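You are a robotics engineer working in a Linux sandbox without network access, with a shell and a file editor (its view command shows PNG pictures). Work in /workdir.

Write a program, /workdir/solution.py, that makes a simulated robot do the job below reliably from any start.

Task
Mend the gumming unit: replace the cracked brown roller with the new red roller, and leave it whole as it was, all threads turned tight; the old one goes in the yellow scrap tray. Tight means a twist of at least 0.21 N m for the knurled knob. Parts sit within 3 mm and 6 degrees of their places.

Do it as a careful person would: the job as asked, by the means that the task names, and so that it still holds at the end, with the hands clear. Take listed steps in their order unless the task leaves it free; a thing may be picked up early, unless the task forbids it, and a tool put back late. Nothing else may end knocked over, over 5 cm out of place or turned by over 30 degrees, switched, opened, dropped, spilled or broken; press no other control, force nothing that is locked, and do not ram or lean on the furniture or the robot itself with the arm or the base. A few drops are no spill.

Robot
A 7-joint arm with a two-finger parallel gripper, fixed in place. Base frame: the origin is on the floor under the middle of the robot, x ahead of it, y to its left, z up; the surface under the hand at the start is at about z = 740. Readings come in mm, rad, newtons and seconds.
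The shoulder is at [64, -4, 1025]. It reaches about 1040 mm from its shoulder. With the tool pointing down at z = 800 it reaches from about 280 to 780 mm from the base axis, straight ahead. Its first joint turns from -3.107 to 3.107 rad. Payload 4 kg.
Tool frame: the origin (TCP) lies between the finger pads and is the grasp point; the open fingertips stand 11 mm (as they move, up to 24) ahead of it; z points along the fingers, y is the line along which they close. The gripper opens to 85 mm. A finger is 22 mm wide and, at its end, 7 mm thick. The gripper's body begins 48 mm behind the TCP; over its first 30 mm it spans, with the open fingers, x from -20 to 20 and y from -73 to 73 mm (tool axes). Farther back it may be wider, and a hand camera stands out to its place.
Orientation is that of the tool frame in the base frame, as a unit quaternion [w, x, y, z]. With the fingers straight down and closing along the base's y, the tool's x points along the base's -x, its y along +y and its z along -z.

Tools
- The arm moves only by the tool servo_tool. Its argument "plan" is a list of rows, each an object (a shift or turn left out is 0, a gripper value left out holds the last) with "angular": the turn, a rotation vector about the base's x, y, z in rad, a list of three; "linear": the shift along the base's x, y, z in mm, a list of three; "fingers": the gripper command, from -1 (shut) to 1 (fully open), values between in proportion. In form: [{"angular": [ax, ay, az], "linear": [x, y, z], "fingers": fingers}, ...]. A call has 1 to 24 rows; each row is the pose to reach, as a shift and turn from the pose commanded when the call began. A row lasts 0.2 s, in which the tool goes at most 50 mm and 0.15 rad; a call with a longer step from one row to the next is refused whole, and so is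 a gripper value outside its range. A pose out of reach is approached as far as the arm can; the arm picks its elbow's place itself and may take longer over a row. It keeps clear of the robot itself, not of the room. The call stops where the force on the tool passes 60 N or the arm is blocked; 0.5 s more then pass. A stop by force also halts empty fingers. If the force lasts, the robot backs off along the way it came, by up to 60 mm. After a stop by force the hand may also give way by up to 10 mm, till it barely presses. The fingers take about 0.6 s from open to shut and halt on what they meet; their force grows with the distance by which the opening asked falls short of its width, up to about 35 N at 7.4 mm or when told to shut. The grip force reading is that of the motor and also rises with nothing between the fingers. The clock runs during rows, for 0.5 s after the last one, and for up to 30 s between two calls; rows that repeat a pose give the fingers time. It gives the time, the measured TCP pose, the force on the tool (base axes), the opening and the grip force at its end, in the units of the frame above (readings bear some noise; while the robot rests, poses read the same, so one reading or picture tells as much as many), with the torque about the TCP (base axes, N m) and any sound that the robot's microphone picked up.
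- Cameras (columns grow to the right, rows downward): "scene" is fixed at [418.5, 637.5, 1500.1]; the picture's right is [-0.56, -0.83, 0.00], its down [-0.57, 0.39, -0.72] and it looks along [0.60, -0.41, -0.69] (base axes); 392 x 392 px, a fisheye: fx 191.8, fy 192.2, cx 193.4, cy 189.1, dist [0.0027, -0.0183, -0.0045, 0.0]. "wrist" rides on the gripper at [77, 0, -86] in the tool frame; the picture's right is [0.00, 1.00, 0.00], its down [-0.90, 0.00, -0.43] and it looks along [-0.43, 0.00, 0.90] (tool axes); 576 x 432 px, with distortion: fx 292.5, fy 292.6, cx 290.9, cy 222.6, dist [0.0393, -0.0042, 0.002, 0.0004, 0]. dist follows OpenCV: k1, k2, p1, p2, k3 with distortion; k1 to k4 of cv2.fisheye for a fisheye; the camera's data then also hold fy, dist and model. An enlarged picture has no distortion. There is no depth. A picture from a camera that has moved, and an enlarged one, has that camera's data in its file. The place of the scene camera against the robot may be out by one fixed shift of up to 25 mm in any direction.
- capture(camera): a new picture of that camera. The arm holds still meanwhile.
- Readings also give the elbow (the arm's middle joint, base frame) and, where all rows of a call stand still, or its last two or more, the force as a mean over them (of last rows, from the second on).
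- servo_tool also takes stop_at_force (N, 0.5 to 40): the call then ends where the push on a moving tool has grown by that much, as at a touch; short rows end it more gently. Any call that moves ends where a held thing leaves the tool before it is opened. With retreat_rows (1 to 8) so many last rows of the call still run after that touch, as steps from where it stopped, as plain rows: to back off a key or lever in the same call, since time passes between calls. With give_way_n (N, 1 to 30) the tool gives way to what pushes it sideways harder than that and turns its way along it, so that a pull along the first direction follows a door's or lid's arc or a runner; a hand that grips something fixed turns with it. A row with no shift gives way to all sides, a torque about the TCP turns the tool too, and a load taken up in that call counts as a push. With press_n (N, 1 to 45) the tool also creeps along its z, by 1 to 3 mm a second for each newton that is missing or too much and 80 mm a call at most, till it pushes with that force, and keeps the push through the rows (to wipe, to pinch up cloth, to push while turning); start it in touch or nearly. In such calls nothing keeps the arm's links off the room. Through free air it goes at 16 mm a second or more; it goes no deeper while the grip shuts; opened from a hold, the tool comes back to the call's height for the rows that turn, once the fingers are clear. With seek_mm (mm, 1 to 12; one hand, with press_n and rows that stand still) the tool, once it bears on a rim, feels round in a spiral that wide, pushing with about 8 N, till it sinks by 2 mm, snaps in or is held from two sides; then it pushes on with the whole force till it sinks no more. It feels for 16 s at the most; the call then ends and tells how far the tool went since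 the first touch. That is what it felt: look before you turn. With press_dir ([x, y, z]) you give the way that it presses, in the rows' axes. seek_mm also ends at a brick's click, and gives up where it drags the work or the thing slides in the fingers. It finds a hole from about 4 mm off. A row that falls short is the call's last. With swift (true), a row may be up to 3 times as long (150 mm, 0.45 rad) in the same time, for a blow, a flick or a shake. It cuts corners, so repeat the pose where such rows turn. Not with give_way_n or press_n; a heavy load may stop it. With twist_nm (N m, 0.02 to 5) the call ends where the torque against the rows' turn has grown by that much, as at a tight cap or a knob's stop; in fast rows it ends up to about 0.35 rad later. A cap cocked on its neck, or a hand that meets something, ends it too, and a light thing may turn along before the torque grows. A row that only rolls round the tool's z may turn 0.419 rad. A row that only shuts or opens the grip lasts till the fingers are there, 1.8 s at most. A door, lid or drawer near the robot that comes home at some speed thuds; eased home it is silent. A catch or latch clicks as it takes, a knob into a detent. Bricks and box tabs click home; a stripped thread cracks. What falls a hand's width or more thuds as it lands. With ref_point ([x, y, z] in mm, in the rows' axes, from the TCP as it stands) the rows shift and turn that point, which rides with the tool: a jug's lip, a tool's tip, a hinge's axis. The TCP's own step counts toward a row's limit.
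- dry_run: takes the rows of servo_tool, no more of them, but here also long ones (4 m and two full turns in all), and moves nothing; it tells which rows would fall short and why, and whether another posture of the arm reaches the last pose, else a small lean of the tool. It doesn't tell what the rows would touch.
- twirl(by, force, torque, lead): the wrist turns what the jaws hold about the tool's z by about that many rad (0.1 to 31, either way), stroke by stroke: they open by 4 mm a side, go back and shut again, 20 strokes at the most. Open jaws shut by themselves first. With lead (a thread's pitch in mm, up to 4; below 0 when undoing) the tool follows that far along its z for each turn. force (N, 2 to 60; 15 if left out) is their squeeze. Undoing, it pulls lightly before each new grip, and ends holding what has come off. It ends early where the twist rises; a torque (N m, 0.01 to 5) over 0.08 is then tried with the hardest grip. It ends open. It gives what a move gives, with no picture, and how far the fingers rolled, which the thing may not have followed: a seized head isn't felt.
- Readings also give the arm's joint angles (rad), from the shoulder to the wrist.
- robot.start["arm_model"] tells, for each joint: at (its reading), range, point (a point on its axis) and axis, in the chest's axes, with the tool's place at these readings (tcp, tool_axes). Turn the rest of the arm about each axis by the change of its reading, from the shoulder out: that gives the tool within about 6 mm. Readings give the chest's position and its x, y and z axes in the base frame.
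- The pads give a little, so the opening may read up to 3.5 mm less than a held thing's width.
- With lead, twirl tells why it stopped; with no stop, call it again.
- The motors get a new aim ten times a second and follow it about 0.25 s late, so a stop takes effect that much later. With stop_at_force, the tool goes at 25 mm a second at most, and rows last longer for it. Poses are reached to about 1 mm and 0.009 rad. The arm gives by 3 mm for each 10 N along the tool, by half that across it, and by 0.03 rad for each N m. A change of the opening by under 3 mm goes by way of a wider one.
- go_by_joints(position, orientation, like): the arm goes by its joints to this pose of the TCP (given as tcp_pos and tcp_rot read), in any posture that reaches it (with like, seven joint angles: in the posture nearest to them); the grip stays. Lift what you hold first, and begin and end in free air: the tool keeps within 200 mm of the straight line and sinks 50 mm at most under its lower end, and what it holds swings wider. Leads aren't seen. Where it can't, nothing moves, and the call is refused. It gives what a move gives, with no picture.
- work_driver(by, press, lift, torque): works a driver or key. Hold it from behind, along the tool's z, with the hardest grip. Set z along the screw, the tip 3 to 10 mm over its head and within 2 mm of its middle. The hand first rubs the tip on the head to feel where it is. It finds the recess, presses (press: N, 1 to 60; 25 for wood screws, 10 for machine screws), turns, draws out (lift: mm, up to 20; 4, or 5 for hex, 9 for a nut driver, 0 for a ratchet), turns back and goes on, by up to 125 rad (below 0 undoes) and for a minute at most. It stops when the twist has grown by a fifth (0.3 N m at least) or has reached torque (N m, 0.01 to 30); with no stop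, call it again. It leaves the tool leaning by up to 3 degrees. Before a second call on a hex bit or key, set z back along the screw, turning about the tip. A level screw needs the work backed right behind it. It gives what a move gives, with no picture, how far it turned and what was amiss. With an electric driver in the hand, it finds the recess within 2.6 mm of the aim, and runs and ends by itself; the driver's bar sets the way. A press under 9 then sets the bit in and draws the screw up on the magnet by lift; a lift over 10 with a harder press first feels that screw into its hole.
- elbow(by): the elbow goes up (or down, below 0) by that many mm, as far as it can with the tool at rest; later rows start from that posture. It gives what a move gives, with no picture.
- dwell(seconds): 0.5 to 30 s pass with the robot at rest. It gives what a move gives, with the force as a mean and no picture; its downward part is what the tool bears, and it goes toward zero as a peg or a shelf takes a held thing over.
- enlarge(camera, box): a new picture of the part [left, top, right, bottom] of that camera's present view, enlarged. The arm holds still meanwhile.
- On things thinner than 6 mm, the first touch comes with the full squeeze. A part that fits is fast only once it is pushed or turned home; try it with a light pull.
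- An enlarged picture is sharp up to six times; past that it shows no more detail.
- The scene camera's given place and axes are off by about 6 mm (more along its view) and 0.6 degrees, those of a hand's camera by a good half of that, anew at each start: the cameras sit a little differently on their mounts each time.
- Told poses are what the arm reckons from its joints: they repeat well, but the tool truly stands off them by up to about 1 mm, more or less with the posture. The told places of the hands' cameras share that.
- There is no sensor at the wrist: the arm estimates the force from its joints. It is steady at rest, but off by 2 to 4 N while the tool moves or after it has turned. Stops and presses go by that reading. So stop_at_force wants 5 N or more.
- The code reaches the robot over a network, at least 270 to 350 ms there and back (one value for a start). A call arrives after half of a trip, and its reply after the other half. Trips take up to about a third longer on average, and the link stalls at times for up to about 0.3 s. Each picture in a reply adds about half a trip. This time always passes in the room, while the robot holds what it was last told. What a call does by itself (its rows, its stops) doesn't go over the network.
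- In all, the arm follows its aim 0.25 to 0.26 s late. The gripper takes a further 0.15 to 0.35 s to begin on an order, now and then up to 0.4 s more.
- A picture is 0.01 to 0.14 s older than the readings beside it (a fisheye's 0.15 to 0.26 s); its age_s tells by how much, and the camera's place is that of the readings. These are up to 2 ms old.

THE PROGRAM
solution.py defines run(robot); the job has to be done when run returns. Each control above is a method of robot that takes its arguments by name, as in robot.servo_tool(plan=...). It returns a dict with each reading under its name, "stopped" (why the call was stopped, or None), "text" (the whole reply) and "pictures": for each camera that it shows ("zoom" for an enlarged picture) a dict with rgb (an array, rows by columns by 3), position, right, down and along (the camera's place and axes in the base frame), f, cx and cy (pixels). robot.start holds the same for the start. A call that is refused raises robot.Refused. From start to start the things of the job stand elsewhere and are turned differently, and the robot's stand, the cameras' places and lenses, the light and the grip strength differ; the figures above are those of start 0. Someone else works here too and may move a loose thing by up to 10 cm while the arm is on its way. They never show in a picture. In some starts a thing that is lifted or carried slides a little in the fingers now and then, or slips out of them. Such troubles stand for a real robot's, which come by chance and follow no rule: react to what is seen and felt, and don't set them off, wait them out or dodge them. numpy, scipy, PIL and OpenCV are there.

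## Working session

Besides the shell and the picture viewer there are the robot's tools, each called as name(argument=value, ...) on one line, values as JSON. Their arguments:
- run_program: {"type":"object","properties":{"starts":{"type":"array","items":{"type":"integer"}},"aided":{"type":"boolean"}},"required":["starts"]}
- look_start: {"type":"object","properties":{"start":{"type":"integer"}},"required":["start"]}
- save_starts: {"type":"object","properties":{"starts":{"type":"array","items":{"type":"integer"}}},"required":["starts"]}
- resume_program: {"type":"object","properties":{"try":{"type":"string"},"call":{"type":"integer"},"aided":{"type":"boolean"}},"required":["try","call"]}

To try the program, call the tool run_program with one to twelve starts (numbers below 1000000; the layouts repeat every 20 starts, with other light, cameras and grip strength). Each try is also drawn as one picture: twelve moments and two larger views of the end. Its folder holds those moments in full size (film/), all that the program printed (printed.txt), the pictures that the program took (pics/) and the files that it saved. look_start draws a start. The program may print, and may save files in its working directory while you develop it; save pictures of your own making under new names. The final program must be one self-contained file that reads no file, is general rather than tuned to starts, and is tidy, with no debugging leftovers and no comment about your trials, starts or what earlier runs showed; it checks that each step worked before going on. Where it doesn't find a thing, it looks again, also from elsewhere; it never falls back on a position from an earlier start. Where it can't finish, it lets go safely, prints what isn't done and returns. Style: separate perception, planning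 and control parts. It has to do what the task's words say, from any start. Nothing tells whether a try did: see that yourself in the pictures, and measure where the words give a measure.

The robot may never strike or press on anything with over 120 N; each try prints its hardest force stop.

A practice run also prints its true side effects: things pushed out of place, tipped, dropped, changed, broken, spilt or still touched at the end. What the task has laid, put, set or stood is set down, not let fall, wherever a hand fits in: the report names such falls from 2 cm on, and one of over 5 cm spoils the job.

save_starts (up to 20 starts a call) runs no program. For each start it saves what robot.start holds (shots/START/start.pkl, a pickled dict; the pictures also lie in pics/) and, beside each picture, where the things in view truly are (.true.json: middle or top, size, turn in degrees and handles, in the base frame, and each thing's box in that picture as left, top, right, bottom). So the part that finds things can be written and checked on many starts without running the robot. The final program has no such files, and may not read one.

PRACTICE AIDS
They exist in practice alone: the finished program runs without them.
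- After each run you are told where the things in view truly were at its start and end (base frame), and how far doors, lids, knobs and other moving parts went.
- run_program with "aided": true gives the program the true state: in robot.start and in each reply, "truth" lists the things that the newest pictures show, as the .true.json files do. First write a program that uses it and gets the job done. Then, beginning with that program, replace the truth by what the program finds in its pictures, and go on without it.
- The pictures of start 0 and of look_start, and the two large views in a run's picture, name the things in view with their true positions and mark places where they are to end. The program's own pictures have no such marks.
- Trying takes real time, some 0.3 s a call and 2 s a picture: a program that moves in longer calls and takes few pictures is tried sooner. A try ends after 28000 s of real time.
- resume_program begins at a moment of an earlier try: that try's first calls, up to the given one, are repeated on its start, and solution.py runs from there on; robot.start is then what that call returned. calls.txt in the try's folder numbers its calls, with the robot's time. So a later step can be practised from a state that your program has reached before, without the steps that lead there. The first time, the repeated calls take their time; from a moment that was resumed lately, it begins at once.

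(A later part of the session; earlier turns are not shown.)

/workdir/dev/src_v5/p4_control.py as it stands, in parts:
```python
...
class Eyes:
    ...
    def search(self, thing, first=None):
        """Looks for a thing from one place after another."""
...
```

View /workdir/runs/039_start319/film.png

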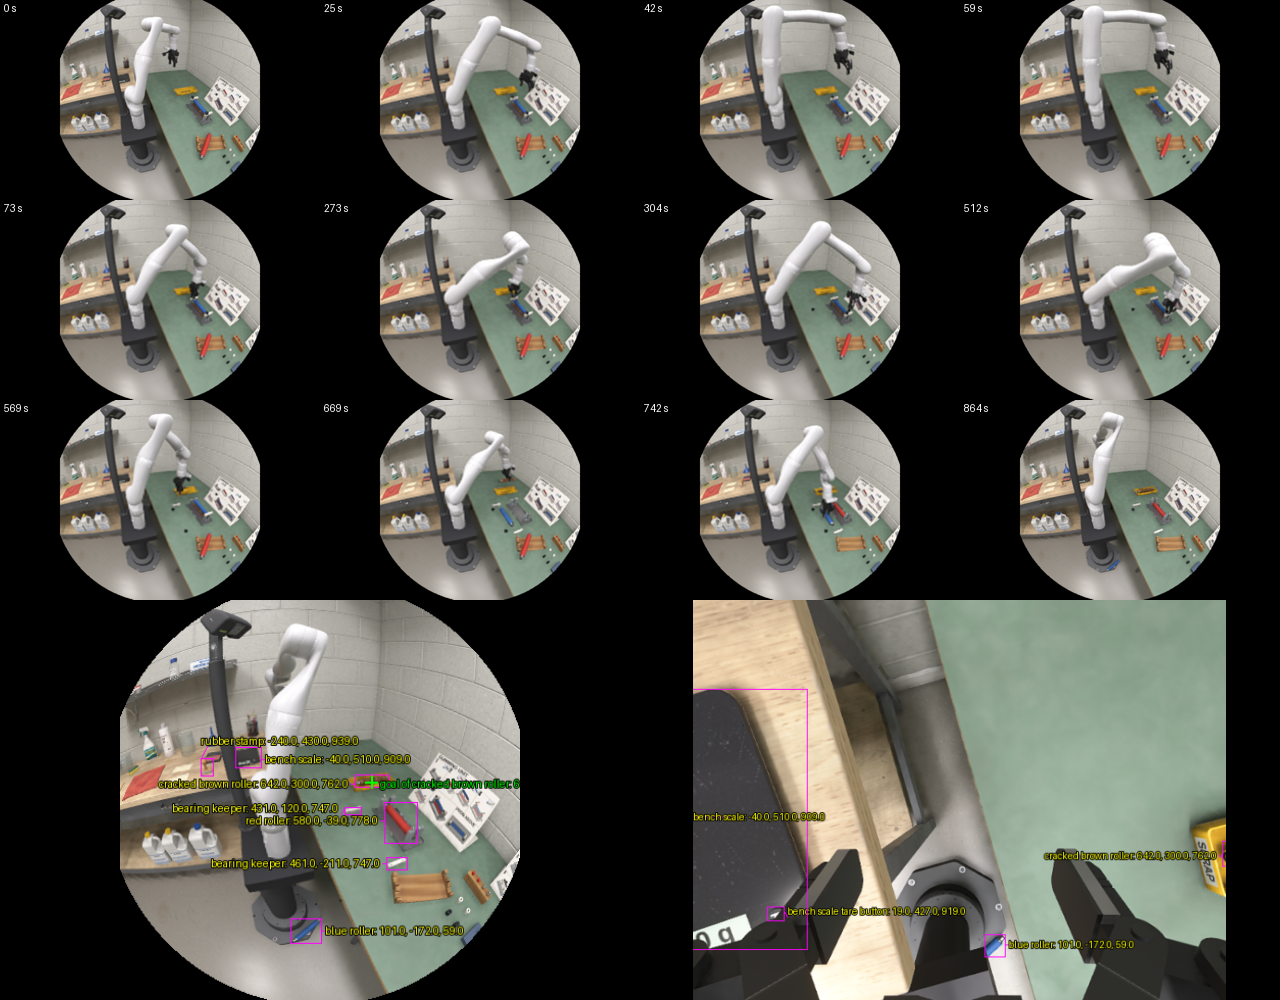

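```bash
cd /workdir; ls runs/039_start319 runs/039_start319/pics | head -120; grep -n -i "left the tool\|thud" runs/039_start319/calls.txt | head; wc -l runs/039_start319/calls.txt; head -5 runs/039_start319/calls.txt | cut -c1-300
```

```text
runs/039_start319:
calls.txt
film
film.png
pics
printed.txt
solution.py

runs/039_start319/pics:
000_scene.json
000_scene.png
000_wrist.json
000_wrist.png
005_zoom.json
005_zoom.png
008_zoom.json
008_zoom.png
010_zoom.json
010_zoom.png
013_zoom.json
013_zoom.png
015_zoom.json
015_zoom.png
018_zoom.json
018_zoom.png
021_zoom.json
021_zoom.png
023_zoom.json
023_zoom.png
026_zoom.json
026_zoom.png
028_zoom.json
028_zoom.png
032_zoom.json
032_zoom.png
034_zoom.json
034_zoom.png
037_zoom.json
037_zoom.png
052_zoom.json
052_zoom.png
062_zoom.json
062_zoom.png
064_zoom.json
064_zoom.png
067_zoom.json
067_zoom.png
081_zoom.json
081_zoom.png
090_zoom.json
090_zoom.png
093_zoom.json
093_zoom.png
095_zoom.json
095_zoom.png
102_zoom.json
102_zoom.png
112_zoom.json
112_zoom.png
114_zoom.json
114_zoom.png
116_zoom.json
116_zoom.png
123_zoom.json
123_zoom.png
133_zoom.json
133_zoom.png
135_zoom.json
135_zoom.png
137_zoom.json
137_zoom.png
140_zoom.json
140_zoom.png
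147_zoom.json
147_zoom.png
157_zoom.json
157_zoom.png
159_zoom.json
159_zoom.png
161_zoom.json
161_zoom.png
164_zoom.json
164_zoom.png
172_zoom.json
172_zoom.png
181_zoom.json
181_zoom.png
183_zoom.json
183_zoom.png
186_zoom.json
186_zoom.png
193_zoom.json
193_zoom.png
204_zoom.json
204_zoom.png
206_zoom.json
206_zoom.png
209_zoom.json
209_zoom.png
218_zoom.json
218_zoom.png
220_zoom.json
220_zoom.png
222_zoom.json
222_zoom.png
224_zoom.json
224_zoom.png
226_zoom.json
226_zoom.png
228_zoom.json
228_zoom.png
230_zoom.json
230_zoom.png
232_zoom.json
232_zoom.png
235_zoom.json
235_zoom.png
238_zoom.json
238_zoom.png
242_zoom.json
260 runs/039_start319/calls.txt
1 1.1 s servo_tool
2 9.1 s go_by_joints
3 10.4 s servo_tool
4 10.7 s enlarge
5 17.7 s servo_tool
```

```bash
cd /workdir && sed -n 195,232p runs/039_start319/calls.txt; ls runs/039_start319/film; python3 - <<'E'
import cv2,glob,numpy as np,json
ids=[204,206,209,218,220,222]
ims=[]
for i in ids:
    im=cv2.imread(f'/workdir/runs/039_start319/pics/{i:03d}_zoom.png')
    im=cv2.resize(im,(600,450)); cv2.putText(im,str(i),(5,25),0,0.8,(0,255,255),2); ims.append(im)
cv2.imwrite('/workdir/dev/o.png',np.vstack([np.hstack(ims[:3]),np.hstack(ims[3:])]))
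E
```

```text
195 752.0 s enlarge
196 754.3 s servo_tool
197 754.6 s enlarge
198 757.1 s servo_tool
199 757.4 s enlarge
200 760.6 s servo_tool
201 760.9 s enlarge
202 763.6 s servo_tool
203 763.9 s enlarge
204 766.9 s servo_tool
205 767.2 s enlarge
206 770.1 s servo_tool
207 770.4 s enlarge
208 774.2 s servo_tool
209 778.2 s servo_tool
210 778.4 s enlarge
211 781.3 s servo_tool
212 781.6 s enlarge
213 783.1 s servo_tool
214 786.3 s servo_tool
215 789.8 s servo_tool
216 790.1 s enlarge
217 792.1 s servo_tool
218 792.4 s enlarge
219 794.7 s servo_tool
220 795.0 s enlarge
221 797.5 s servo_tool
222 797.8 s enlarge
223 801.1 s servo_tool
224 801.4 s enlarge
225 804.0 s servo_tool
226 804.3 s enlarge
227 807.3 s servo_tool
228 807.5 s enlarge
229 810.4 s servo_tool
230 810.7 s enlarge
231 814.6 s servo_tool
232 818.5 s servo_tool
00_0s.png
01_25s.png
02_42s.png
03_59s.png
04_73s.png
05_273s.png
06_304s.png
07_512s.png
08_569s.png
09_669s.png
10_742s.png
11_864s.png
```

View /workdir/dev/o.png

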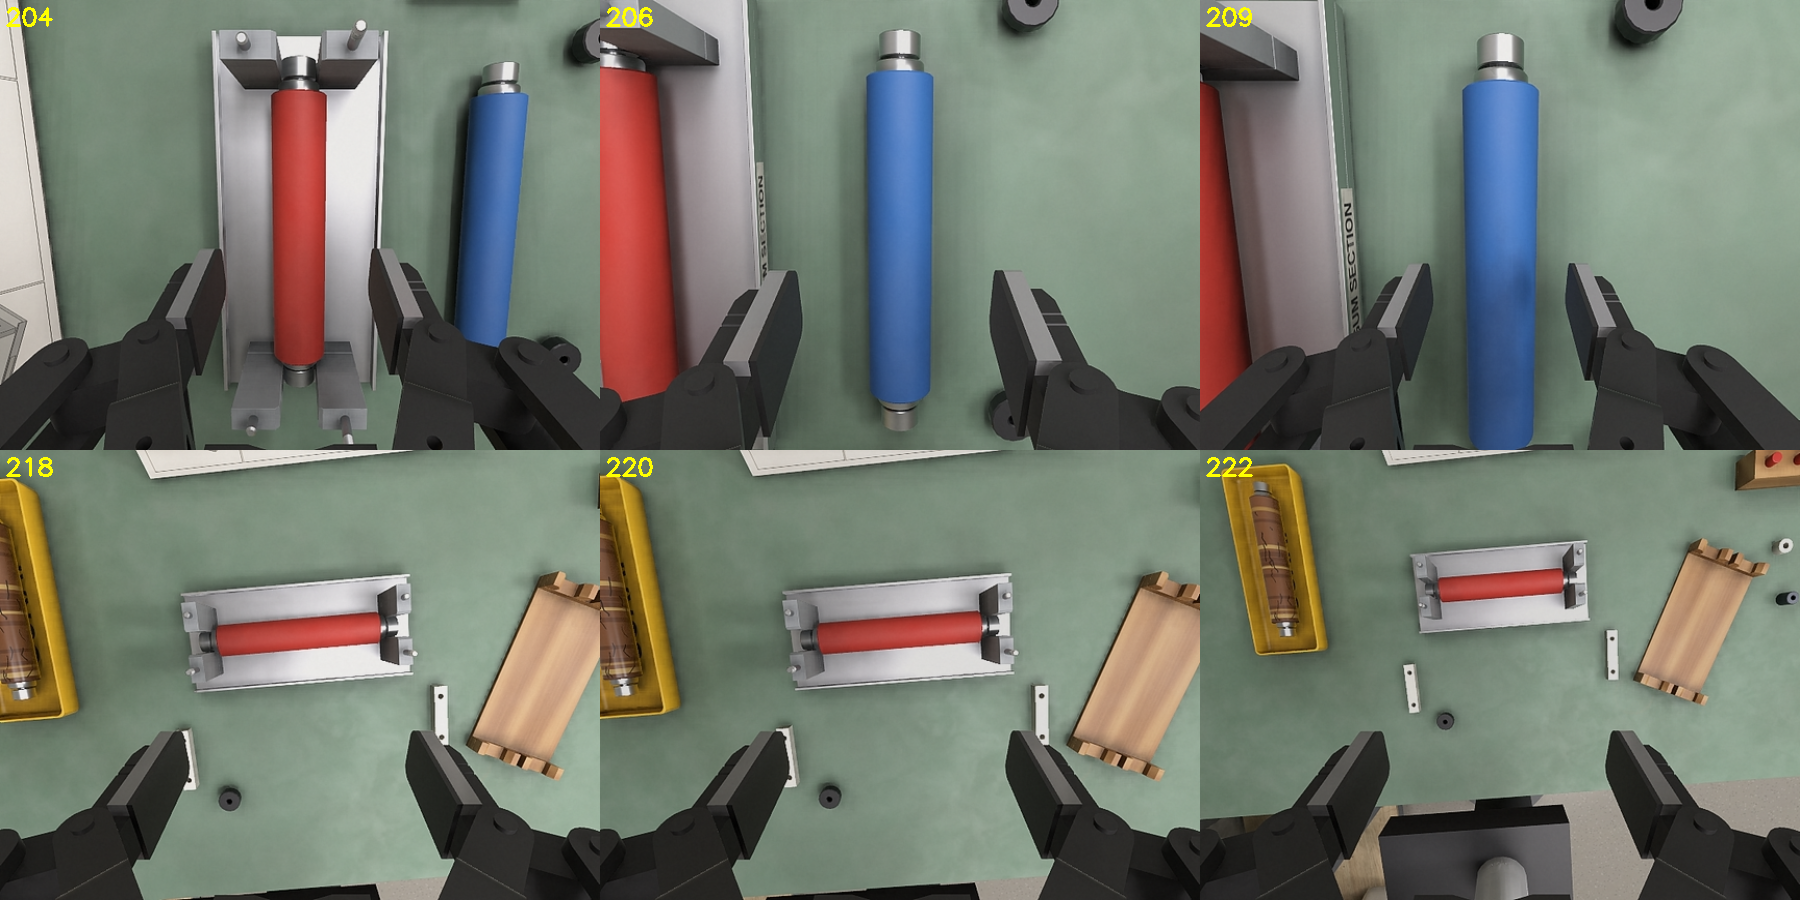

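```bash
cd /workdir && cat src/p3_planning.py
```

```text
# ======================================================================================
# Planning: reach, viewpoints, grasps and free places on the bench
# ======================================================================================

SHOULDER = np.array([60.0, 0.0, 1025.0])
REACH = (275.0, 708.0)          # of the wrist from the shoulder
STROKE = 32.0                   # of the fingertips over a part that is hemmed in; a roller rolls half as far
CRUISE = 165.0                  # TCP over the bench: whatever it holds passes over the unit


def azimuth_of(point):
    return np.arctan2(point[1] - SHOULDER[1], point[0] - SHOULDER[0])


def wrist_of(tool):
    return tool((0, 0, -WRIST_BACK))


def outward(pose):
    """Of the two directions along the pose's x, the one that points away from the robot."""
    azimuth = azimuth_of(pose.p)
    return azimuth + wrap(2 * (pose.yaw - azimuth)) / 2


def strain(tool):
    """How awkward a tool pose is for the arm, there and at cruising height above it; infinite out of reach."""
    spans = [np.linalg.norm(wrist_of(pose) - SHOULDER) for pose in (tool, tool.at_height(BENCH_Z + CRUISE))]
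    twist = abs(wrap(heading_of(tool.R) - azimuth_of(wrist_of(tool))))
    margin = min(min(spans) - REACH[0], REACH[1] - max(spans))
    return np.inf if margin < 0 or twist > 2.6 else (twist / 2) ** 2 + 2 * max(0, 1 - margin / 40)


def viewpoint(target, distance, heading, pitch, above_axis=0.25):
    """The tool pose that shows the target from a distance, above the picture's middle and so clear of the fingers."""
    R = stance(heading, pitch)
    sight = CAMERA_MOUNT((0, -distance * np.sin(above_axis), distance * np.cos(above_axis)))
    tool = Pose(np.asarray(target) - R @ sight, R)
    arm = wrist_of(tool) - SHOULDER
    out = np.hypot(*arm[:2])
    allowed = np.clip(out, REACH[0], np.sqrt((REACH[1] - 15) ** 2 - arm[2] ** 2))
    return tool.shifted(np.r_[arm[:2] * (allowed / out - 1), 0])


def sweep_view(azimuth):
    return Pose(SHOULDER + (470 * np.cos(azimuth), 470 * np.sin(azimuth), 135), stance(azimuth, 0.4))


def survey_view(frame):
    return viewpoint(Pose.level(frame.p, outward(frame))((-50, 0, 0)), 520, outward(frame), 0.3, 0.12)


def lookouts(centre, azimuth):
    """Wide views: of the bench round the centre, if there is one, and then of all the bench within reach."""
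    if centre is not None:
        around = Pose.level((*centre[:2], BENCH_Z), azimuth_of(centre))
        for shift, distance in (((0, 0), 400), ((-70, 0), 520), ((0, 200), 450), ((0, -200), 450)):
            yield viewpoint(around((*shift, 0)), distance, around.yaw, 0.3, 0.15)
    for angle in np.array([0, 0.65, 1.3, -0.65, -1.3]) * (1 if azimuth > 0 else -1):
        yield sweep_view(angle)


def calibration_views(frame):
    """Tool poses that show the unit from three sides and each of its ends from near by, with the span to be shown."""
    ahead = outward(frame)
    views = [((0, 0, 80), 300, -1.57, 0.0), ((0, -CHEEK_Y, 90), 180, 0, 0.3), ((0, 0, 80), 280, 0, 0.0),
             ((0, CHEEK_Y, 90), 180, 0, 0.0), ((0, 0, 80), 300, 1.57, 0.3)]
    return [(viewpoint(frame(target), distance, ahead + heading, pitch), frame(target), 200 if distance > 200 else 65)
            for target, distance, heading, pitch in views]


def inspection_views(point):
    """Tool poses that show a point slantwise from the left and from the right."""
    distance = 400 - 0.6 * (point[2] - BENCH_Z)
    return [viewpoint(point, distance, azimuth_of(point) + side * 1.1, 0.0, 0.05) for side in SIDES]


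def in_work_area(frame, point):
    """Whether a point is on the unit's side of the robot, and not far behind the unit or out of reach."""
    ahead = Pose.level(frame.p, outward(frame))
    depth = ahead.local(point)[0]
    return ahead.local(SHOULDER)[0] + 180 < depth < 190 and np.linalg.norm((point - SHOULDER)[:2]) < 850


def hand_clears(tool, opening, obstacles, margin):
    body = Body(hand(opening), tool)
    wire = body.wire()
    near = [obstacle for obstacle in obstacles if np.linalg.norm(obstacle.pose.p - tool.p) < 450]
    return all(min(obstacle.distance(wire).min(), body.distance(obstacle.wire()).min()) >= margin for obstacle in near)


def low_points(grasp, tool):
    """Those points of the open hand that come near the bench, in the axes of the thing that it takes there."""
    points = Body(hand(grasp.opening), tool).wire()[::5]
    return points[points[:, 2] < 42]


def crowding(tool, opening, room_at):
    """0 where the open fingertips come down on bare bench; else 1, and as much again for the share that does not."""
    points = [(x, side * (opening / 2 + y), fingertip(opening)) for x in (-11, 0, 11) for y in (0, 8) for side in SIDES]
    covered = room_at(tool(points)) == 0
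    return covered.any() + covered.mean()


def choose_grasp(scene, part, grasps, target=None, room_at=None):
    """The grasp that suits where the part is and the target, if any, and keeps the part's way round; or None."""
    source, obstacles = scene.pose_of(part), scene.others(part)

    def cost(grasp):
        tool = source @ grasp.pose
        arrivals = (strain(target.turned(yaw) @ grasp.after) + (yaw != 0) for yaw in part.kind.turns) if target else [0]
        doubt = sum(0.5 * (miss is grasp) + (np.linalg.norm(miss.pose.p - grasp.pose.p) < 15) for miss in part.missed)
        doubt += crowding(tool, grasp.opening, room_at) if room_at else 0
        return strain(tool) + min(arrivals) + grasp.cost + 5 * doubt

    def has_room(grasp):
        if part.place:
            return grasp in part.kind.plain_grasps
        way_down = ((source @ grasp.pose).raised(height) for height in (0, 22, 58))
        return all(hand_clears(tool, grasp.opening, obstacles, 2) for tool in way_down)

    return next((grasp for grasp in sorted(grasps, key=cost) if cost(grasp) < np.inf and has_room(grasp)), None)


def choose_pluck(scene, part):
    """For a knob that lies close to the unit: a grasp square to the frame, whichever way the knob lies; or None."""
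    if part.kinds[0] is not KNOB_KIND:
        return None
    headings = scene.frame.pose.yaw - part.pose.yaw + np.arange(4) * np.pi / 2
    leans, grasps = [(pitch, 0) for pitch in (0.35, 0.55, 0, -0.35)], []
    for heading, (aside, spare) in product(headings, ((0, 24), (3, 22), (-3, 22))):
        point = Pose.level((0, 0, 13), heading)((0, aside, 0))
        grasps += grasps_at(point, [heading], 17, 3.6, leans, (0, 5, -5), spare, cost=abs(aside), slack=14)
    return choose_grasp(scene, part, grasps)


def choose_tip(scene, part, room_at):
    """A grasp for tipping a fallen part where it lies, or None."""
    body = part.kind.at(part.pose)

    def has_room(grasp):
        points = part.pose(low_points(grasp, grasp.pose))
        return grasp not in part.missed and strain(part.pose @ grasp.pose) < 1.5 \
            and (room_at(points[body.distance(points) > 25]) > 0).all()

    return choose_grasp(scene, part, filter(has_room, part.kind.tips)) if scene.lies_free(part) else None


def choose_roll(scene, part, room_at):
    """For a roller that lies beside something: the shut hand's poses on top of it, and the way to roll it; or None."""
    pose, obstacles = part.pose.levelled(), scene.others(part)
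    top = pose.p + UP * (ROLLER_RADIUS + fingertip(0))
    tool = min((Pose(top, stance(pose.yaw + heading)) for heading in ACROSS), key=strain)
    if pose.p[2] > scene.bench + ROLLER_RADIUS + 4 or strain(tool) == np.inf or not hand_clears(tool, 0, obstacles, 2):
        return None
    options = []
    for side in SIDES:
        way = side * pose.R[:, 1]
        room = room_at(pose([(x, side * 65, 0) for x in range(-100, 101, 25)]))
        outline = part.kind.at(pose.shifted(STROKE * way)).wire()
        if (room > 0).mean() > 0.7 and all(body.distance(outline).min() > 5 for body in obstacles):
            options.append((room.mean(), [tool.shifted(share * STROKE * way) for share in (-0.25, 0.25)], way))
    return max(options, key=lambda option: option[0])[1:] if options else None


def choose_drag(scene, part):
    """For a part that lies close to a cheek: the shut hand's pose on top of it, and the way to drag it; or None."""
    frame, outline, obstacles = scene.frame.pose, part.kind.at(part.pose).wire(), scene.others(part)
    top = outline[outline[:, 2] > outline[:, 2].max() - 1].mean(axis=0)
    y = frame.local(top)[1]
    way = frame.R[:, 1] * np.sign(y - np.sign(y) * CHEEK_Y)
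    for pitch in (0.35, 0.55, 0.75, -0.35, -0.55):
        corner = Pose(top + 5 * way, stance(outward(frame), pitch))
        tool = corner @ Pose((11 * np.sign(pitch), 0, -fingertip(0)))
        path = [tool.shifted(shift) for shift in (50 * UP, -4 * UP, STROKE * way)]
        if strain(tool) < np.inf and all(hand_clears(pose, 0, obstacles, 2) for pose in path):
            return [tool], way
    return None


def choose_turn(kind, target, grip):
    """The turn about the vertical with which a held part is best set at the target."""
    return min(kind.turns, key=lambda yaw: strain(target.turned(yaw) @ grip.inverse()) + (yaw != 0))


def choose_spot(scene, part, room_at, grasps):
    """A place on the bare bench where one of the grasps can set the part down and its next step can begin, or None."""
    kind = grasps[0].tips_to or part.kind
    ahead = Pose.level(scene.frame.pose.p, outward(scene.frame.pose))
    wish = part.spot.p if part.spot else ahead((-150, 1.4 * ahead.local(scene.frame.pose(part.seat.p))[1], 0))
    kept_free = [other.kind.at(other.spot) for other in scene.parts if other.spot and other is not part]
    taken = scene.others(part) + kept_free
    grid = ahead([(u, v, kind.rest) for u in range(-240, 30, 10) for v in range(-420, 421, 10)])
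    uses = [[(tool, grasp.opening, low_points(grasp, tool)) for grasp, tool in choices]
            for choices in ([(g, g.after) for g in grasps], [(g, g.pose) for g in kind.tips or kind.plain_grasps])]

    def usable(pose, tool, opening, low):
        tool = pose @ tool
        return strain(tool) < 1.5 and room_at(pose(low)).min() > 6 and hand_clears(tool, opening, taken, 12)

    options = []
    square = (scene.frame.pose @ part.seat).yaw
    for cost, yaw in ((0, 0), (40, np.pi / 2), (40, -np.pi / 2), (60, np.pi)):
        pose = Pose.level((0, 0, 0), square + yaw)
        outline = kind.at(pose).wire()[::3]
        for point in grid[room_at(grid[:, None] + outline).min(axis=1) > 28]:
            options.append((np.linalg.norm(point - wish) + cost, pose.shifted(point), outline + point))
    for _, pose, outline in sorted(options, key=lambda option: option[0]):
        if all(body.distance(outline).min() > 32 for body in taken) \
                and all(any(usable(pose, *use) for use in choices) for choices in uses):
            return pose
    return None
```

```bash
cd /workdir && cat build.sh; cat dev/res.py; ./build.sh dev ""; tail -150 solution.py | head -170
```

```text
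#!/bin/sh
# ./build.sh            final file
# ./build.sh dev ['python settings']
cd /workdir; cat src/p[0-5]*.py > solution.py
if [ "$1" = dev ]; then cat dev/tail.py >> solution.py; echo "_DROP={}; _DROPROWS=40; _NOSCREW=False; _SEED=0; $2" >> solution.py; fi
python3 -m py_compile solution.py && wc -l solution.py
# usage: res.py RUN call ['settings']
import sys,pickle,base64,os
os.system('/workdir/build.sh dev "%s"'%(sys.argv[3] if len(sys.argv)>3 else ''))
n=int(sys.argv[2]); S=pickle.load(open('/workdir/runs/%s/states.pkl'%sys.argv[1],'rb'))
open('/workdir/solution.py','a').write('_RESUME=%r\n'%base64.b64encode(pickle.dumps((n,S[n])))); print(S[n]['step'],S[n]['rec'],S[n]['reading']['time'])
1846 solution.py
        return [("find the unit, the red roller and the tray", self.prepare),
                *((f"take off the {part.name}", partial(self.park, part)) for part in outer),
                ("put the brown roller in the scrap tray", self.scrap),
                *((f"fit the {part.name}", partial(self.fit, part)) for part in (scene.new, *outer[::-1])),
                ("see that the brown roller is still in the scrap tray", self.scrap)]

    # ---- when a step goes wrong

    def get_clear(self):
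        """Notes a part that has fallen, and gets the hand back into free air."""
        arm, scene = self.arm, self.scene
        if scene.held and not arm.load:
            scene.held.pose = (arm.pose @ scene.grip).levelled().at_height(scene.bench)
            scene.held, scene.lost = None, scene.held
        elif not scene.held:
            arm.grip(max(arm.opening + 12, 30))
        arm.rise()

    def recover(self):
        scene = self.scene
        self.get_clear()
        if scene.lost:
            self.eyes.search_part(scene.lost)
        if scene.held and (scene.grasp.tips_to or not scene.held.upright or scene.has_slid()):
            self.lay_down()

    def attempt(self, name, step, tries=10):
        """Tries a step several times; tells whether it was done."""
        spent = 0
        while spent < tries:
            try:
                if spent:
                    self.recover()
                step()
                return True
            except (Trouble, ValueError, self.arm.robot.Refused) as trouble:
                print(f"{name}: {trouble}")
                spent += 4 if isinstance(trouble, NotFound) else 1
        return False

    def withdraw(self):
        self.scene.lost = None
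        self.get_clear()
        if self.scene.held:
            self.lay_down()
        self.arm.move(self.arm.aim.at_height(BENCH_Z + 300))


def run(robot):
    job = Job(robot)
    steps = job.steps()
    while steps and job.attempt(*steps[0]):
        steps.pop(0)
    job.attempt("withdraw", job.withdraw, tries=2)
    print("Not done: " + "; ".join(name for name, _ in steps) if steps else "The unit is mended.")


# ---- development logging
import pickle as _pk, time as _tm, os as _os, traceback as _tb
np.set_printoptions(precision=2,suppress=True,linewidth=200)
_L=open('log.txt','w'); _V=[]; _T=[0.0]; _truth=[[]]; _J=[None]; _plan=[None]; _rng=[None]; _N=[0]; _S={}; _step=[0]
def _log(*a): _L.write('%6.1f '%_T[0]+' '.join(map(str,a))+'\n'); _L.flush()
def _ps(p): return '%s r%s'%(p.p.round(2),(turn_vector(p.R)*1000).round(0))
class _R:
    def __init__(s,r): s.r=r; s.start=r.start; s.Refused=r.Refused
    def __getattr__(s,n):
        def f(**k):
            j=_J[0]; drop=False; _N[0]+=1
            if n=='servo_tool' and j and j.arm.load and _plan[0] is not None:
                rows=len(k['plan'])
                if _plan[0]<rows:
                    drop=True; i=_plan[0]; _plan[0]=None; pl=[dict(r) for r in k['plan']]; pl=(pl+[dict(pl[-1]) for _ in range(4)])[:min(i+4,24)]
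                    for r in pl[min(i,20):]: r['fingers']=float(min(1,(j.arm.load+8)/42.5-1))
                    k=dict(plan=pl); _log('INJECT drop of',j.scene.held.name,'row',i,'of',rows)
                else: _plan[0]-=rows
            try:
                o=getattr(s.r,n)(**k)
                if drop: _N[0]+=1; o=s.r.servo_tool(plan=[dict(fingers=-1)]*2); o['stopped']='the held thing left the tool'
            except s.Refused as e: _log('REFUSED',n,e); raise
            if 'truth' in o: _truth[0]=o['truth']
            if 'time' in o:
                _T[0]=o['time']
                ex=[x for x in o['text'].split('\n') if x.split(':')[0] not in('time','tcp_pos','tcp_rot','force','moment','gripper_width','grasp_force','joint angles','elbow','chest position','chest axes',"joints allow a turn about the tool's z of") and 'mean force' not in x]
                last=k['plan'][-1] if 'plan' in k else {}
                _log('  >',n[:5],k.get('by',''),k.get('torque',''),len(k.get('plan',[])),np.round(last.get('linear',[]),1),np.round(last.get('angular',[]),2),{a:b for a,b in k.items() if a in('stop_at_force','twist_nm')} or '','->',o['tcp_pos'],'F',o['force'],'Mz',o['moment'][2],'w',o['gripper_width'],'j3/7',o['joint angles'][2],o['joint angles'][6],[x.replace('the force on the tool changed by as much as was asked','TOUCH').split('; the commanded')[0][:150] for x in ex] or '')
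            return o
        return f
_View0=View.__init__
def _vi(s,picture,camera,tool,opening):
    _View0(s,picture,camera,tool,opening); s.id=len(_V)
    _V.append(dict(jpg=cv2.imencode('.jpg',np.asarray(picture['rgb'])[...,::-1],[1,95])[1],f=s.focal,cx=s.centre[0],cy=s.centre[1],cam=(camera.p,camera.R),tool=(tool.p,tool.R),opening=opening,t=_T[0],fits=[],truth=_truth[0]))
View.__init__=_vi
_fit0=fit_edges; _names={id(FRAME):'FRAME',id(ROLLER):'ROLLER',id(KEEPER):'KEEPER',id(KNOB):'KNOB',id(TRAY):'TRAY'}
def fit_edges(views,model,guess,spread,screens=(),mount_spread=(0,)*6):
    f=_fit0(views,model,guess,spread,screens,mount_spread); B=lambda bs:[(_names[id(b.solids)],b.pose.p,b.pose.R) for b in bs]
    for v in views[:2]: _V[v.id]['fits'].append(dict(model=B(model),guess=(guess.p,guess.R),spread=spread,screens=B(screens),pose=(f.pose.p,f.pose.R),support=f.support))
    _log('  fit v%d'%views[0].id,_names[id(model[0].solids)],'up%.0f'%(f.pose.R@model[0].pose.R)[2,2],'sup %.2f'%f.support,'at',f.pose.p,'yaw %.3f'%f.pose.yaw,'d',_ps(guess.inverse()@f.pose),('mount '+_ps(f.mount_shift)) if any(mount_spread) else '')
    return f
def _near(p,name):
    key={'knob':'knob','keeper':'keeper','roller':name}[name.split()[-1]]
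    ts=[t for t in _truth[0] if key in t['name'] and 'centre' in t]
    t=min(ts,key=lambda t:np.linalg.norm(t['centre']-p),default=None)
    return t and (t['centre'],t['yaw'],t.get('tilt'))
def _wrap(cls,name):
    g=getattr(cls,name)
    def f(s,*a,**k):
        _log(name.upper(),*[x.name if isinstance(x,Thing) else x for x in a if isinstance(x,(Thing,str))])
        if name=='attempt': _step[0]=a[0]
        if name in('attempt','recover'): _S[_N[0]]=_dump(s,name=='recover'); _log('STATE',_N[0])
        if name=='lift':
            _J[0]=s; _plan[0]=int(_rng[0].uniform(0,_DROPROWS)) if _rng[0].random()<_DROP.get(a[0].name.split()[-1],0)*(0.3 if len(a[0].__dict__.get('_dropped',[])) else 1) else None
            if _plan[0] is not None: a[0]._dropped=[1]
        if name=='screw_home' and _NOSCREW: s.arm.fly(s.arm.aim.raised(1)); a[0].seat=a[0].place; return
        try: o=g(s,*a,**k)
        except Trouble as e: _log('TROUBLE in',name,e); raise
        if name=='lower': _log('GAP %.2f'%o, s.scene.held.name)
        if name=='align': _log('GRIP',_ps((s.scene.grip@s.scene.grasp.after)),'aim-pose',_ps(s.arm.aim.inverse()@s.arm.pose))
        if name=='check_seated': _log('SEATED',a[0].name,a[0].place.p-a[0].seat.p)
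        if name=='inspect': _log('INSPECTED',o,a[0].name,'kind',a[0].kinds.index(a[0].kind),'seat' if a[0].place else '',o and (a[0].pose.p,round(np.degrees(a[0].pose.yaw)),round(a[0].pose.tilt,2)),'true',_near(a[1].p,a[0].name),'v%d'%(len(_V)-2))
        return o
    setattr(cls,name,f)
for _n in ('attempt','take','lift','make_room','stroke','set_right','lay_down','align','lower','insert','unscrew','screw_home','check_seated','recover'): _wrap(Job,_n)
for _n in ('search','inspect','calibrate','survey'): _wrap(Eyes,_n)
def _dump(j,rec):
    sc,e,P=j.scene,j.eyes,lambda p:p and (p.p,p.R)
    T=[sc.frame,sc.tray,*sc.parts]; I=lambda t:T.index(t) if t else None
    G=[g for k in sc.held.kinds for g in k.grasps+k.tips] if sc.held else []
    return dict(step=_step[0],rec=rec,things=[(t.kinds.index(t.kind),P(t.place),P(t.pose),P(t.spot),P(t.seat)) for t in T],bench=sc.bench,held=I(sc.held),lost=I(sc.lost),grip=P(sc.grip),grasp=(G.index(sc.grasp) if sc.grasp in G else 0) if G else None,
        eyes=(e.focal,e.centre,P(e.told_mount),P(e.mount_error)),aim=P(j.arm.aim),load=j.arm.load,reading={k:v for k,v in j.arm.reading.items() if k not in('pictures','truth','arm_model')})
def _resume(robot,d):
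    j=Job.__new__(Job); robot.start=d['reading']; j.arm,j.scene=Arm(robot),Scene(); j.eyes=e=Eyes.__new__(Eyes); sc=j.scene; P=lambda p:p and Pose(*p)
    T=[sc.frame,sc.tray,*sc.parts]; I=lambda i:None if i is None else T[i]
    for t,(k,*ps) in zip(T,d['things']): t.kind=t.kinds[k]; t.place,t.pose,t.spot,t.seat=map(P,ps)
    sc.bench,sc.held,sc.lost,sc.grip=d['bench'],I(d['held']),I(d['lost']),P(d['grip'])
    if sc.held: sc.grasp=[g for k in sc.held.kinds for g in k.grasps+k.tips][d['grasp']]
    e.arm,e.scene,e.just_found=j.arm,sc,None; e.focal,e.centre=d['eyes'][:2]; e.told_mount,e.mount_error=map(P,d['eyes'][2:]); j.arm.aim,j.arm.load=P(d['aim']),d['load']
    steps=j.steps(); steps=steps[[n for n,_ in steps].index(d['step']):][:_STEPS]
    if d["rec"]: _step[0]=d["step"]; j.attempt(d["step"],j.recover)
    while steps and j.attempt(*steps[0]): steps.pop(0)
    j.attempt('withdraw',j.withdraw,tries=2); print('left:',[n for n,_ in steps])
_run0=run; _RESUME=None; _STEPS=99
def run(robot):
    _rng[0]=np.random.default_rng(int(abs(sum(robot.start.get('tcp_pos',[0]))*10))+_SEED)
    try:
        if _RESUME:
            import base64; _N[0],d=_pk.loads(base64.b64decode(_RESUME)); _resume(_R(robot),d)
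        else: _run0(_R(robot))
    except Exception: _log(_tb.format_exc()); raise
    finally: _pk.dump(_V,open('views.pkl','wb')); _pk.dump(_S,open('states.pkl','wb'))
_DROP={}; _DROPROWS=40; _NOSCREW=False; _SEED=0; 
```

run_program(starts=[319], aided=true)

```text
start 319: the program ran to its end; ended at 1419 s after 368 calls; force stops 0; side effects: none; picture: runs/040_start319/film.png
truly, at the start (base frame, mm): red roller middle [443.0, -341.0, 764.0], turned -141.0 degrees; blue roller middle [580.0, -40.0, 814.0], turned -90.0 degrees; bearing keeper middle [580.0, 65.0, 833.0], turned -90.0 degrees; bearing keeper middle [580.0, -145.0, 833.0], turned -90.0 degrees; knurled knob middle [553.0, 65.0, 849.0], turned -90.0 degrees; knurled knob middle [553.0, -145.0, 849.0], turned -90.0 degrees; cracked brown roller middle [580.0, -40.0, 778.0], turned -90.0 degrees; scrap top [640.0, 300.0, 744.0], turned -90.0 degrees; yellow scrap tray middle [640.0, 300.0, 755.0], turned -90.0 degrees
truly, at the end (base frame, mm): red roller middle [580.0, -39.0, 778.0], turned -90.0 degrees; blue roller middle [580.0, -41.0, 814.0], turned -90.0 degrees; bearing keeper middle [580.0, 65.0, 833.0], turned -90.0 degrees; bearing keeper middle [580.0, -145.0, 833.0], turned -90.0 degrees; knurled knob middle [553.0, 66.0, 849.0], turned 40.0 degrees; knurled knob middle [553.0, -144.0, 849.0], turned 101.0 degrees; cracked brown roller middle [642.0, 300.0, 762.0], turned 0.0 degrees; scrap top [641.0, 300.0, 744.0], turned -90.0 degrees; yellow scrap tray middle [641.0, 300.0, 755.0], turned -90.0 degrees; roller frame middle [580.0, -39.0, 796.0], turned -90.0 degrees
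The unit is mended.
```

```bash
cd /workdir && sed -n 172,197p runs/039_start319/calls.txt; for i in 204 206 209 218; do cat runs/039_start319/pics/${i}_zoom.json | tr -d '\n ' | cut -c1-400; echo; done; awk '/ATTEMPT fit the blue roller/{f=1} f' runs/040_start319/log.txt | head -32 | cut -c1-200
```

```text
172 706.7 s servo_tool
173 712.3 s servo_tool
174 717.1 s servo_tool
175 718.7 s servo_tool
176 719.9 s servo_tool
177 721.6 s servo_tool
178 726.4 s servo_tool
179 728.2 s servo_tool
180 728.5 s enlarge
181 731.1 s servo_tool
182 731.4 s enlarge
183 732.7 s servo_tool
184 734.5 s servo_tool
185 734.8 s enlarge
186 736.1 s servo_tool
187 738.6 s servo_tool
188 740.7 s servo_tool
189 742.1 s servo_tool
190 743.9 s servo_tool
191 746.0 s servo_tool
192 749.4 s servo_tool
193 749.7 s enlarge
194 751.7 s servo_tool
195 752.0 s enlarge
196 754.3 s servo_tool
197 754.6 s enlarge
{"position":[580.7,-88.8,1010.3],"right":[-1.0,-0.0035,0.0001],"down":[-0.0034,0.9898,0.1423],"along":[-0.0005,0.1423,-0.9898],"f":331.2,"cx":290.7,"cy":203.3,"age_s":0.042}

{"position":[441.6,-91.5,1010.8],"right":[-1.0,-0.0038,0.0001],"down":[-0.0037,0.9898,0.1427],"along":[-0.0006,0.1427,-0.9898],"f":435.8,"cx":291.5,"cy":212.5,"age_s":0.019}

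{"position":[441.6,-90.5,918.1],"right":[-1.0,-0.0036,-0.0001],"down":[-0.0036,0.9898,0.1427],"along":[-0.0004,0.1427,-0.9898],"f":307.4,"cx":292.5,"cy":220.0,"age_s":0.016}

{"position":[578.7,-39.2,1140.9],"right":[-0.0818,-0.9967,0.0079],"down":[-0.9864,0.0821,0.142],"along":[-0.1422,0.0039,-0.9899],"f":300.5,"cx":290.9,"cy":224.8,"age_s":0.017}

 731.8 ATTEMPT fit the blue roller
 731.8 STATE 180
 731.8 TAKE blue roller
 735.2   > servo   6 [-139.2   -2.1    0.2] [ 0.  0. -0.]  -> [441.2, -43.5, 905.2] F [-2.8, 1.1, -1.1] Mz 0.14 w 54.0 j3/7 0.045 -1.929 
 735.2   fit v41 ROLLER up1 sup 0.85 at [441.08 -41.87 757.55] yaw 1.573 d [0.3  0.   0.19] r[0. 0. 1.] 
 736.8   > servo   1 [-0.   0.5 -0.1] [0. 0. 0.]  -> [441.8, -42.3, 905.2] F [-3.1, 0.6, -0.3] Mz 0.16 w 54.0 j3/7 0.045 -1.93 
 738.6   > servo   5 [  0.    0.  -92.7] [ 0. -0. -0.]  -> [441.1, -42.3, 812.2] F [-0.3, 1.1, 0.0] Mz 0.15 w 54.0 j3/7 0.08 -2.072 
 738.6   fit v42 ROLLER up1 sup 0.87 at [441.36 -41.92 757.14] yaw 1.572 d [-0.05 -0.28 -0.41] r[ 0.  0. -1.] 
 738.6 LIFT blue roller
 740.2   > servo   1 [ 0.3 -0.1  0. ] [ 0.  0. -0.]  -> [441.2, -42.3, 812.4] F [-0.3, 1.1, 0.1] Mz 0.15 w 54.0 j3/7 0.08 -2.07 
 742.8   > servo   9 [  0.    0.  -44.2] [ 0. -0. -0.] {'stop_at_force': 7} -> [441.3, -42.3, 767.6] F [-0.7, 0.9, -0.1] Mz -0.07 w 54.0 j3/7 0.131 -2.124 
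 744.4   > servo   2 [0. 0. 0.] [0. 0. 0.]  -> [441.7, -42.5, 768.0] F [0.5, 0.5, -0.4] Mz -0.07 w 35.5 j3/7 0.131 -2.124 
 745.6   > servo   2 [0. 0. 8.] [0. 0. 0.] {'stop_at_force': 12} -> [441.1, -42.1, 776.3] F [-0.3, 0.7, -4.7] Mz -0.11 w 35.5 j3/7 0.124 -2.114 
 747.4   > servo   5 [  0.    0.  128.9] [0. 0. 0.]  -> [441.4, -43.0, 904.9] F [-0.4, -0.8, -4.4] Mz -0.04 w 35.5 j3/7 0.028 -1.937 
 747.4 INSERT blue roller
 747.4 ALIGN blue roller frame
 749.4   > servo   6 [139.2   1.5   0. ] [-0. -0. -0.]  -> [580.8, -41.6, 904.6] F [0.3, -0.1, -3.1] Mz 0.03 w 35.5 j3/7 0.04 -1.81 
 749.4   fit v43 ROLLER up1 sup 0.86 at [580.88 -41.34 905.44] yaw 1.573 d [-0.98 -0.24 -0.98] r[-0. -3. -1.] 
 749.4   fit v43 FRAME up1 sup 0.91 at [580.28 -40.5  739.72] yaw 0.001 d [-0.32 -0.09 -0.15] r[0. 0. 0.] 
 749.4 GRIP [-0.98 -0.24 -0.98] r[-0. -3. -1.] aim-pose [ 0.29 -0.13  0.37] r[-0.  1.  0.]
 749.4 LOWER
 751.4   > servo   1 [-0.6 -1.1  0. ] [-0. -0. -0.]  -> [580.2, -42.8, 904.5] F [0.3, 0.3, -2.9] Mz 0.05 w 35.5 j3/7 0.04 -1.808 
 753.1   > servo   5 [  0.    0.  -50.8] [-0.  0.  0.]  -> [580.3, -42.0, 854.6] F [-0.8, -1.4, -4.5] Mz 0.07 w 35.5 j3/7 0.031 -1.862 
 758.4   > servo   24 [ -0.1  -0.1 -37.6] [-0. -0. -0.] {'stop_at_force': 5.5} -> [580.2, -42.1, 823.9] F [0.0, 1.5, -0.5] Mz 0.01 w 35.5 j3/7 0.047 -1.885 ['stopped in row 22: TOUCH']
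 758.4 GAP -0.12 blue roller
 760.0   > servo   2 [0. 0. 0.] [0. 0. 0.]  -> [580.2, -42.1, 824.0] F [0.0, 0.4, 1.0] Mz 0.01 w 54.0 j3/7 0.047 -1.885 
 761.2   > servo   2 [ 0.  0. 20.] [0. 0. 0.]  -> [579.7, -42.1, 844.1] F [-0.6, -0.1, 0.0] Mz -0.11 w 54.0 j3/7 0.045 -1.866 
 761.2 CHECK_SEATED blue roller
 762.6   > servo   3 [ 0.   0.  61.1] [0. 0. 0.]  -> [579.9, -41.9, 905.3] F [1.1, 1.0, 0.5] Mz -0.05 w 54.0 j3/7 0.042 -1.81 
 763.9   > servo   3 [0.2 1.2 0. ] [0. 0. 0.]  -> [580.4, -41.0, 905.1] F [0.8, 1.6, 1.2] Mz 0.04 w 54.0 j3/7 0.042 -1.812 
 763.9   fit v44 FRAME up1 sup 0.79 at [580.3  -40.54 739.97] yaw 0.001 d [ 0.02 -0.04  0.25] r[ 0.  0. -0.] 
 763.9   fit v44 ROLLER up1 sup 0.91 at [580.64 -41.49 813.43] yaw 1.572 d [-0.95 -0.34 -0.53] r[0. 0. 0.] 
```

View /workdir/runs/039_start319/film/10_742s.png

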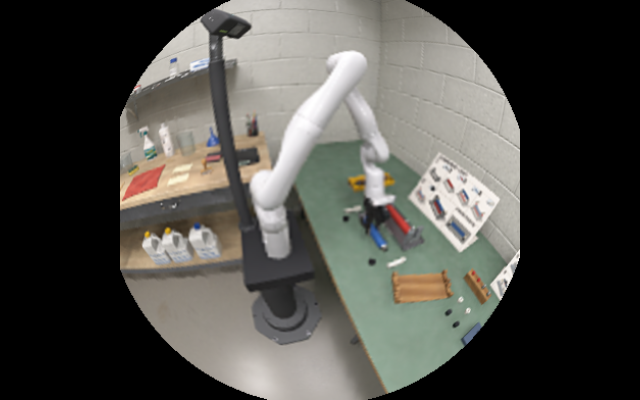

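```bash
cd /workdir && cat > solution.py <<'E'
def run(robot):
    s=robot.start
    print(s['text'])
    for t in s.get('truth',[]):
        if 'blue' in t['name'] or 'knob' in t['name']: print(t['name'],t.get('centre'),t.get('yaw'),t.get('tilt'))
    for i in range(7):
        o=robot.capture(camera='scene')
        print(o.get('time'),[(t['name'][:5],t.get('centre'),t.get('yaw'),t.get('tilt')) for t in o.get('truth',[]) if 'blue' in t['name'] or 'knob' in t['name']])
E
```

```text
(no output)
```

resume_program(try="039_start319", call=191, aided=true)

```text
start 319: the program ran to its end; ended at 749 s after 7 calls; force stops 0; side effects: gr knob1 on the floor; picture: runs/041_start319/film.png
truly, at the start (base frame, mm): red roller middle [443.0, -341.0, 764.0], turned -141.0 degrees; blue roller middle [580.0, -40.0, 814.0], turned -90.0 degrees; bearing keeper middle [580.0, 65.0, 833.0], turned -90.0 degrees; bearing keeper middle [580.0, -145.0, 833.0], turned -90.0 degrees; knurled knob middle [553.0, 65.0, 849.0], turned -90.0 degrees; knurled knob middle [553.0, -145.0, 849.0], turned -90.0 degrees; cracked brown roller middle [580.0, -40.0, 778.0], turned -90.0 degrees; scrap top [640.0, 300.0, 744.0], turned -90.0 degrees; yellow scrap tray middle [640.0, 300.0, 755.0], turned -90.0 degrees
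truly, at the end (base frame, mm): red roller middle [580.0, -39.0, 778.0], turned -90.0 degrees; blue roller middle [101.0, -172.0, 59.0], turned -153.0 degrees; bearing keeper middle [431.0, 120.0, 747.0], turned -90.0 degrees; bearing keeper middle [461.0, -211.0, 747.0], turned -90.0 degrees; knurled knob middle [372.0, 70.0, 749.0], turned 89.0 degrees; cracked brown roller middle [642.0, 300.0, 762.0], turned 0.0 degrees; scrap top [640.0, 300.0, 744.0], turned -90.0 degrees; roller frame middle [580.0, -40.0, 796.0], turned -90.0 degrees; roller leaflet middle [874.0, -92.0, 873.0], turned -89.0 degrees; roller cradle middle [499.0, -346.0, 755.0], turned -24.0 degrees; yellow scrap tray middle [640.0, 300.0, 755.0], turned -90.0 degrees
time: 746.0
tcp_pos: [580.7, -41.1, 905.3]
tcp_rot: [0.106, 0.7, -0.698, 0.105]
force: [-2.1, 1.6, -1.1]
mean force: [-1.61, 1.0, -0.89]
moment: [-0.41, -0.26, 0.02]
gripper_width: 0.0
grasp_force: 34.2
joint angles: [0.134, 0.642, 0.066, 1.464, 0.295, 1.08, -1.792]
elbow: [311.1, 29.0, 1361.0]
joints allow a turn about the tool's z of: [2.269, -5.411]
chest position: [0.0, 0.0, 1024.8]
chest axes: [[1.0, 0.0, 0.0], [0.0, 1.0, 0.0], [0.0, 0.0, 1.0]]
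heard: thud
stopped in row 6: the held thing left the tool; the commanded pose is now the measured one
blue roller [198.0, -126.0, 741.0] -78.0 80
knurled knob [372.0, 70.0, 749.0] 89.0 0
knurled knob [203.0, -228.0, 730.0] -23.0 122
None [('blue ', [160.0, -134.0, 244.0], -140.0, 124), ('knurl', [372.0, 70.0, 749.0], 89.0, 0), ('knurl', [145.0, -229.0, 163.0], 35.0, 123)]
None [('blue ', [100.0, -172.0, 62.0], -153.0, 136), ('knurl', [372.0, 70.0, 749.0], 89.0, 0)]
None [('blue ', [101.0, -172.0, 59.0], -153.0, 135), ('knurl', [372.0, 70.0, 749.0], 89.0, 0)]
None [('blue ', [101.0, -172.0, 59.0], -153.0, 135), ('knurl', [372.0, 70.0, 749.0], 89.0, 0)]
None [('blue ', [101.0, -172.0, 59.0], -153.0, 135), ('knurl', [372.0, 70.0, 749.0], 89.0, 0)]
None [('blue ', [101.0, -172.0, 59.0], -153.0, 135), ('knurl', [372.0, 70.0, 749.0], 89.0, 0)]
None [('blue ', [101.0, -172.0, 59.0], -153.0, 135), ('knurl', [372.0, 70.0, 749.0], 89.0, 0)]
```

```bash
cd /workdir && ./build.sh >/dev/null && python3 - <<'E'
import glob,re,os
rows=[]
for f in sorted(glob.glob('runs/*/log.txt')):
    L=open(f).read().split('\n')
    att='';last=''
    for i,l in enumerate(L):
        if 'ATTEMPT' in l: att=l.split('ATTEMPT ')[1]
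        if 'left the tool' in l and '>' in l:
            inj='INJECT' in L[i-1]
            if 'roller' not in att: continue
            m=re.search(r'servo\s+(\d+) (\[.*?\]) (\[.*?\]).*-> (\[.*?\])',l)
            row=re.search(r'row (\d+)',l)
            nxt=next((x for x in L[i:i+400] if 'INSPECTED True' in x or 'nowhere' in x),'')
            t=re.search(r'true (.*) v',nxt)
            print(f[5:-8].ljust(14),'INJ' if inj else 'NAT',att[:24].ljust(24),m and (m.group(1),m.group(2)),row and row.group(1),m and m.group(4),'=>',t.group(1) if t else nxt[-50:])
E
```

```text
021_start10    NAT take off the blue roller ('6', '[-159.7   21.     0. ]') 6 [469.7, -23.3, 905.2] => ([446.0, -26.0, 758.0], -96.0, 38)
021_start10    NAT put the brown roller in  ('8', '[-11.7 232.8   0. ]') 7 [642.0, 139.4, 904.4] => ([651.0, -34.0, 778.0], 11.0, 64)
021_start4     NAT put the brown roller in  ('9', '[ 137.5 -163.9 -180. ]') 8 [630.6, 274.4, 932.4] => ([580.0, 321.0, 758.0], 179.0, 70)
021_start8     NAT put the brown roller in  ('7', '[-29.  210.  -70.1]') 7 [504.5, 453.9, 1085.1] => ([457.0, 555.0, 758.0], -119.0, 113)
021_start8     NAT put the brown roller in  ('9', '[ 143.4 -152.9 -180.2]') 7 [614.3, 333.8, 945.8] => ([565.0, 625.0, 758.0], 180.0, 146)
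025_start38    NAT fit the red roller       ('5', '[  0.    0.  128.1]') 5 [492.1, -298.6, 905.3] => ([503.0, -313.0, 758.0], -179.0, 101)
025_start38    NAT fit the blue roller      ('2', '[ 0.   0.  47.1]') 2 [631.0, -138.3, 876.6] => ([630.0, -140.0, 814.0], -90.0, 12)
030_start43    NAT take off the blue roller ('2', '[ 0.   0.  47.1]') 2 [680.2, 11.5, 873.6] => ([680.0, 10.0, 814.0], -90.0, 0)
030_start49    NAT take off the blue roller ('4', '[  0.   0. 111.]') 3 [489.7, 9.3, 830.8] => ([487.0, 11.0, 758.0], -90.0, 4)
038_start116   NAT put the brown roller in  ('14', '[ 61.  340.6   0. ]') 8 [611.5, 33.4, 906.0] => ([593.0, -96.0, 811.0], -75.0, 35)
038_start116   NAT fit the red roller       ('5', '[  0.    0.  122.3]') 5 [524.6, -415.9, 904.8] => ([534.0, -412.0, 764.0], 118.0, 8)
038_start116   NAT fit the red roller       ('5', '[  0.    0.  122.3]') 5 [535.9, -413.8, 905.9] => ([541.0, -418.0, 764.0], 114.0, 26)
038_start120   NAT put the brown roller in  ('18', '[ 0.   0.  68.1]') 18 [579.8, -40.5, 857.9] => ([580.0, -41.0, 778.0], -90.0, 26)
```

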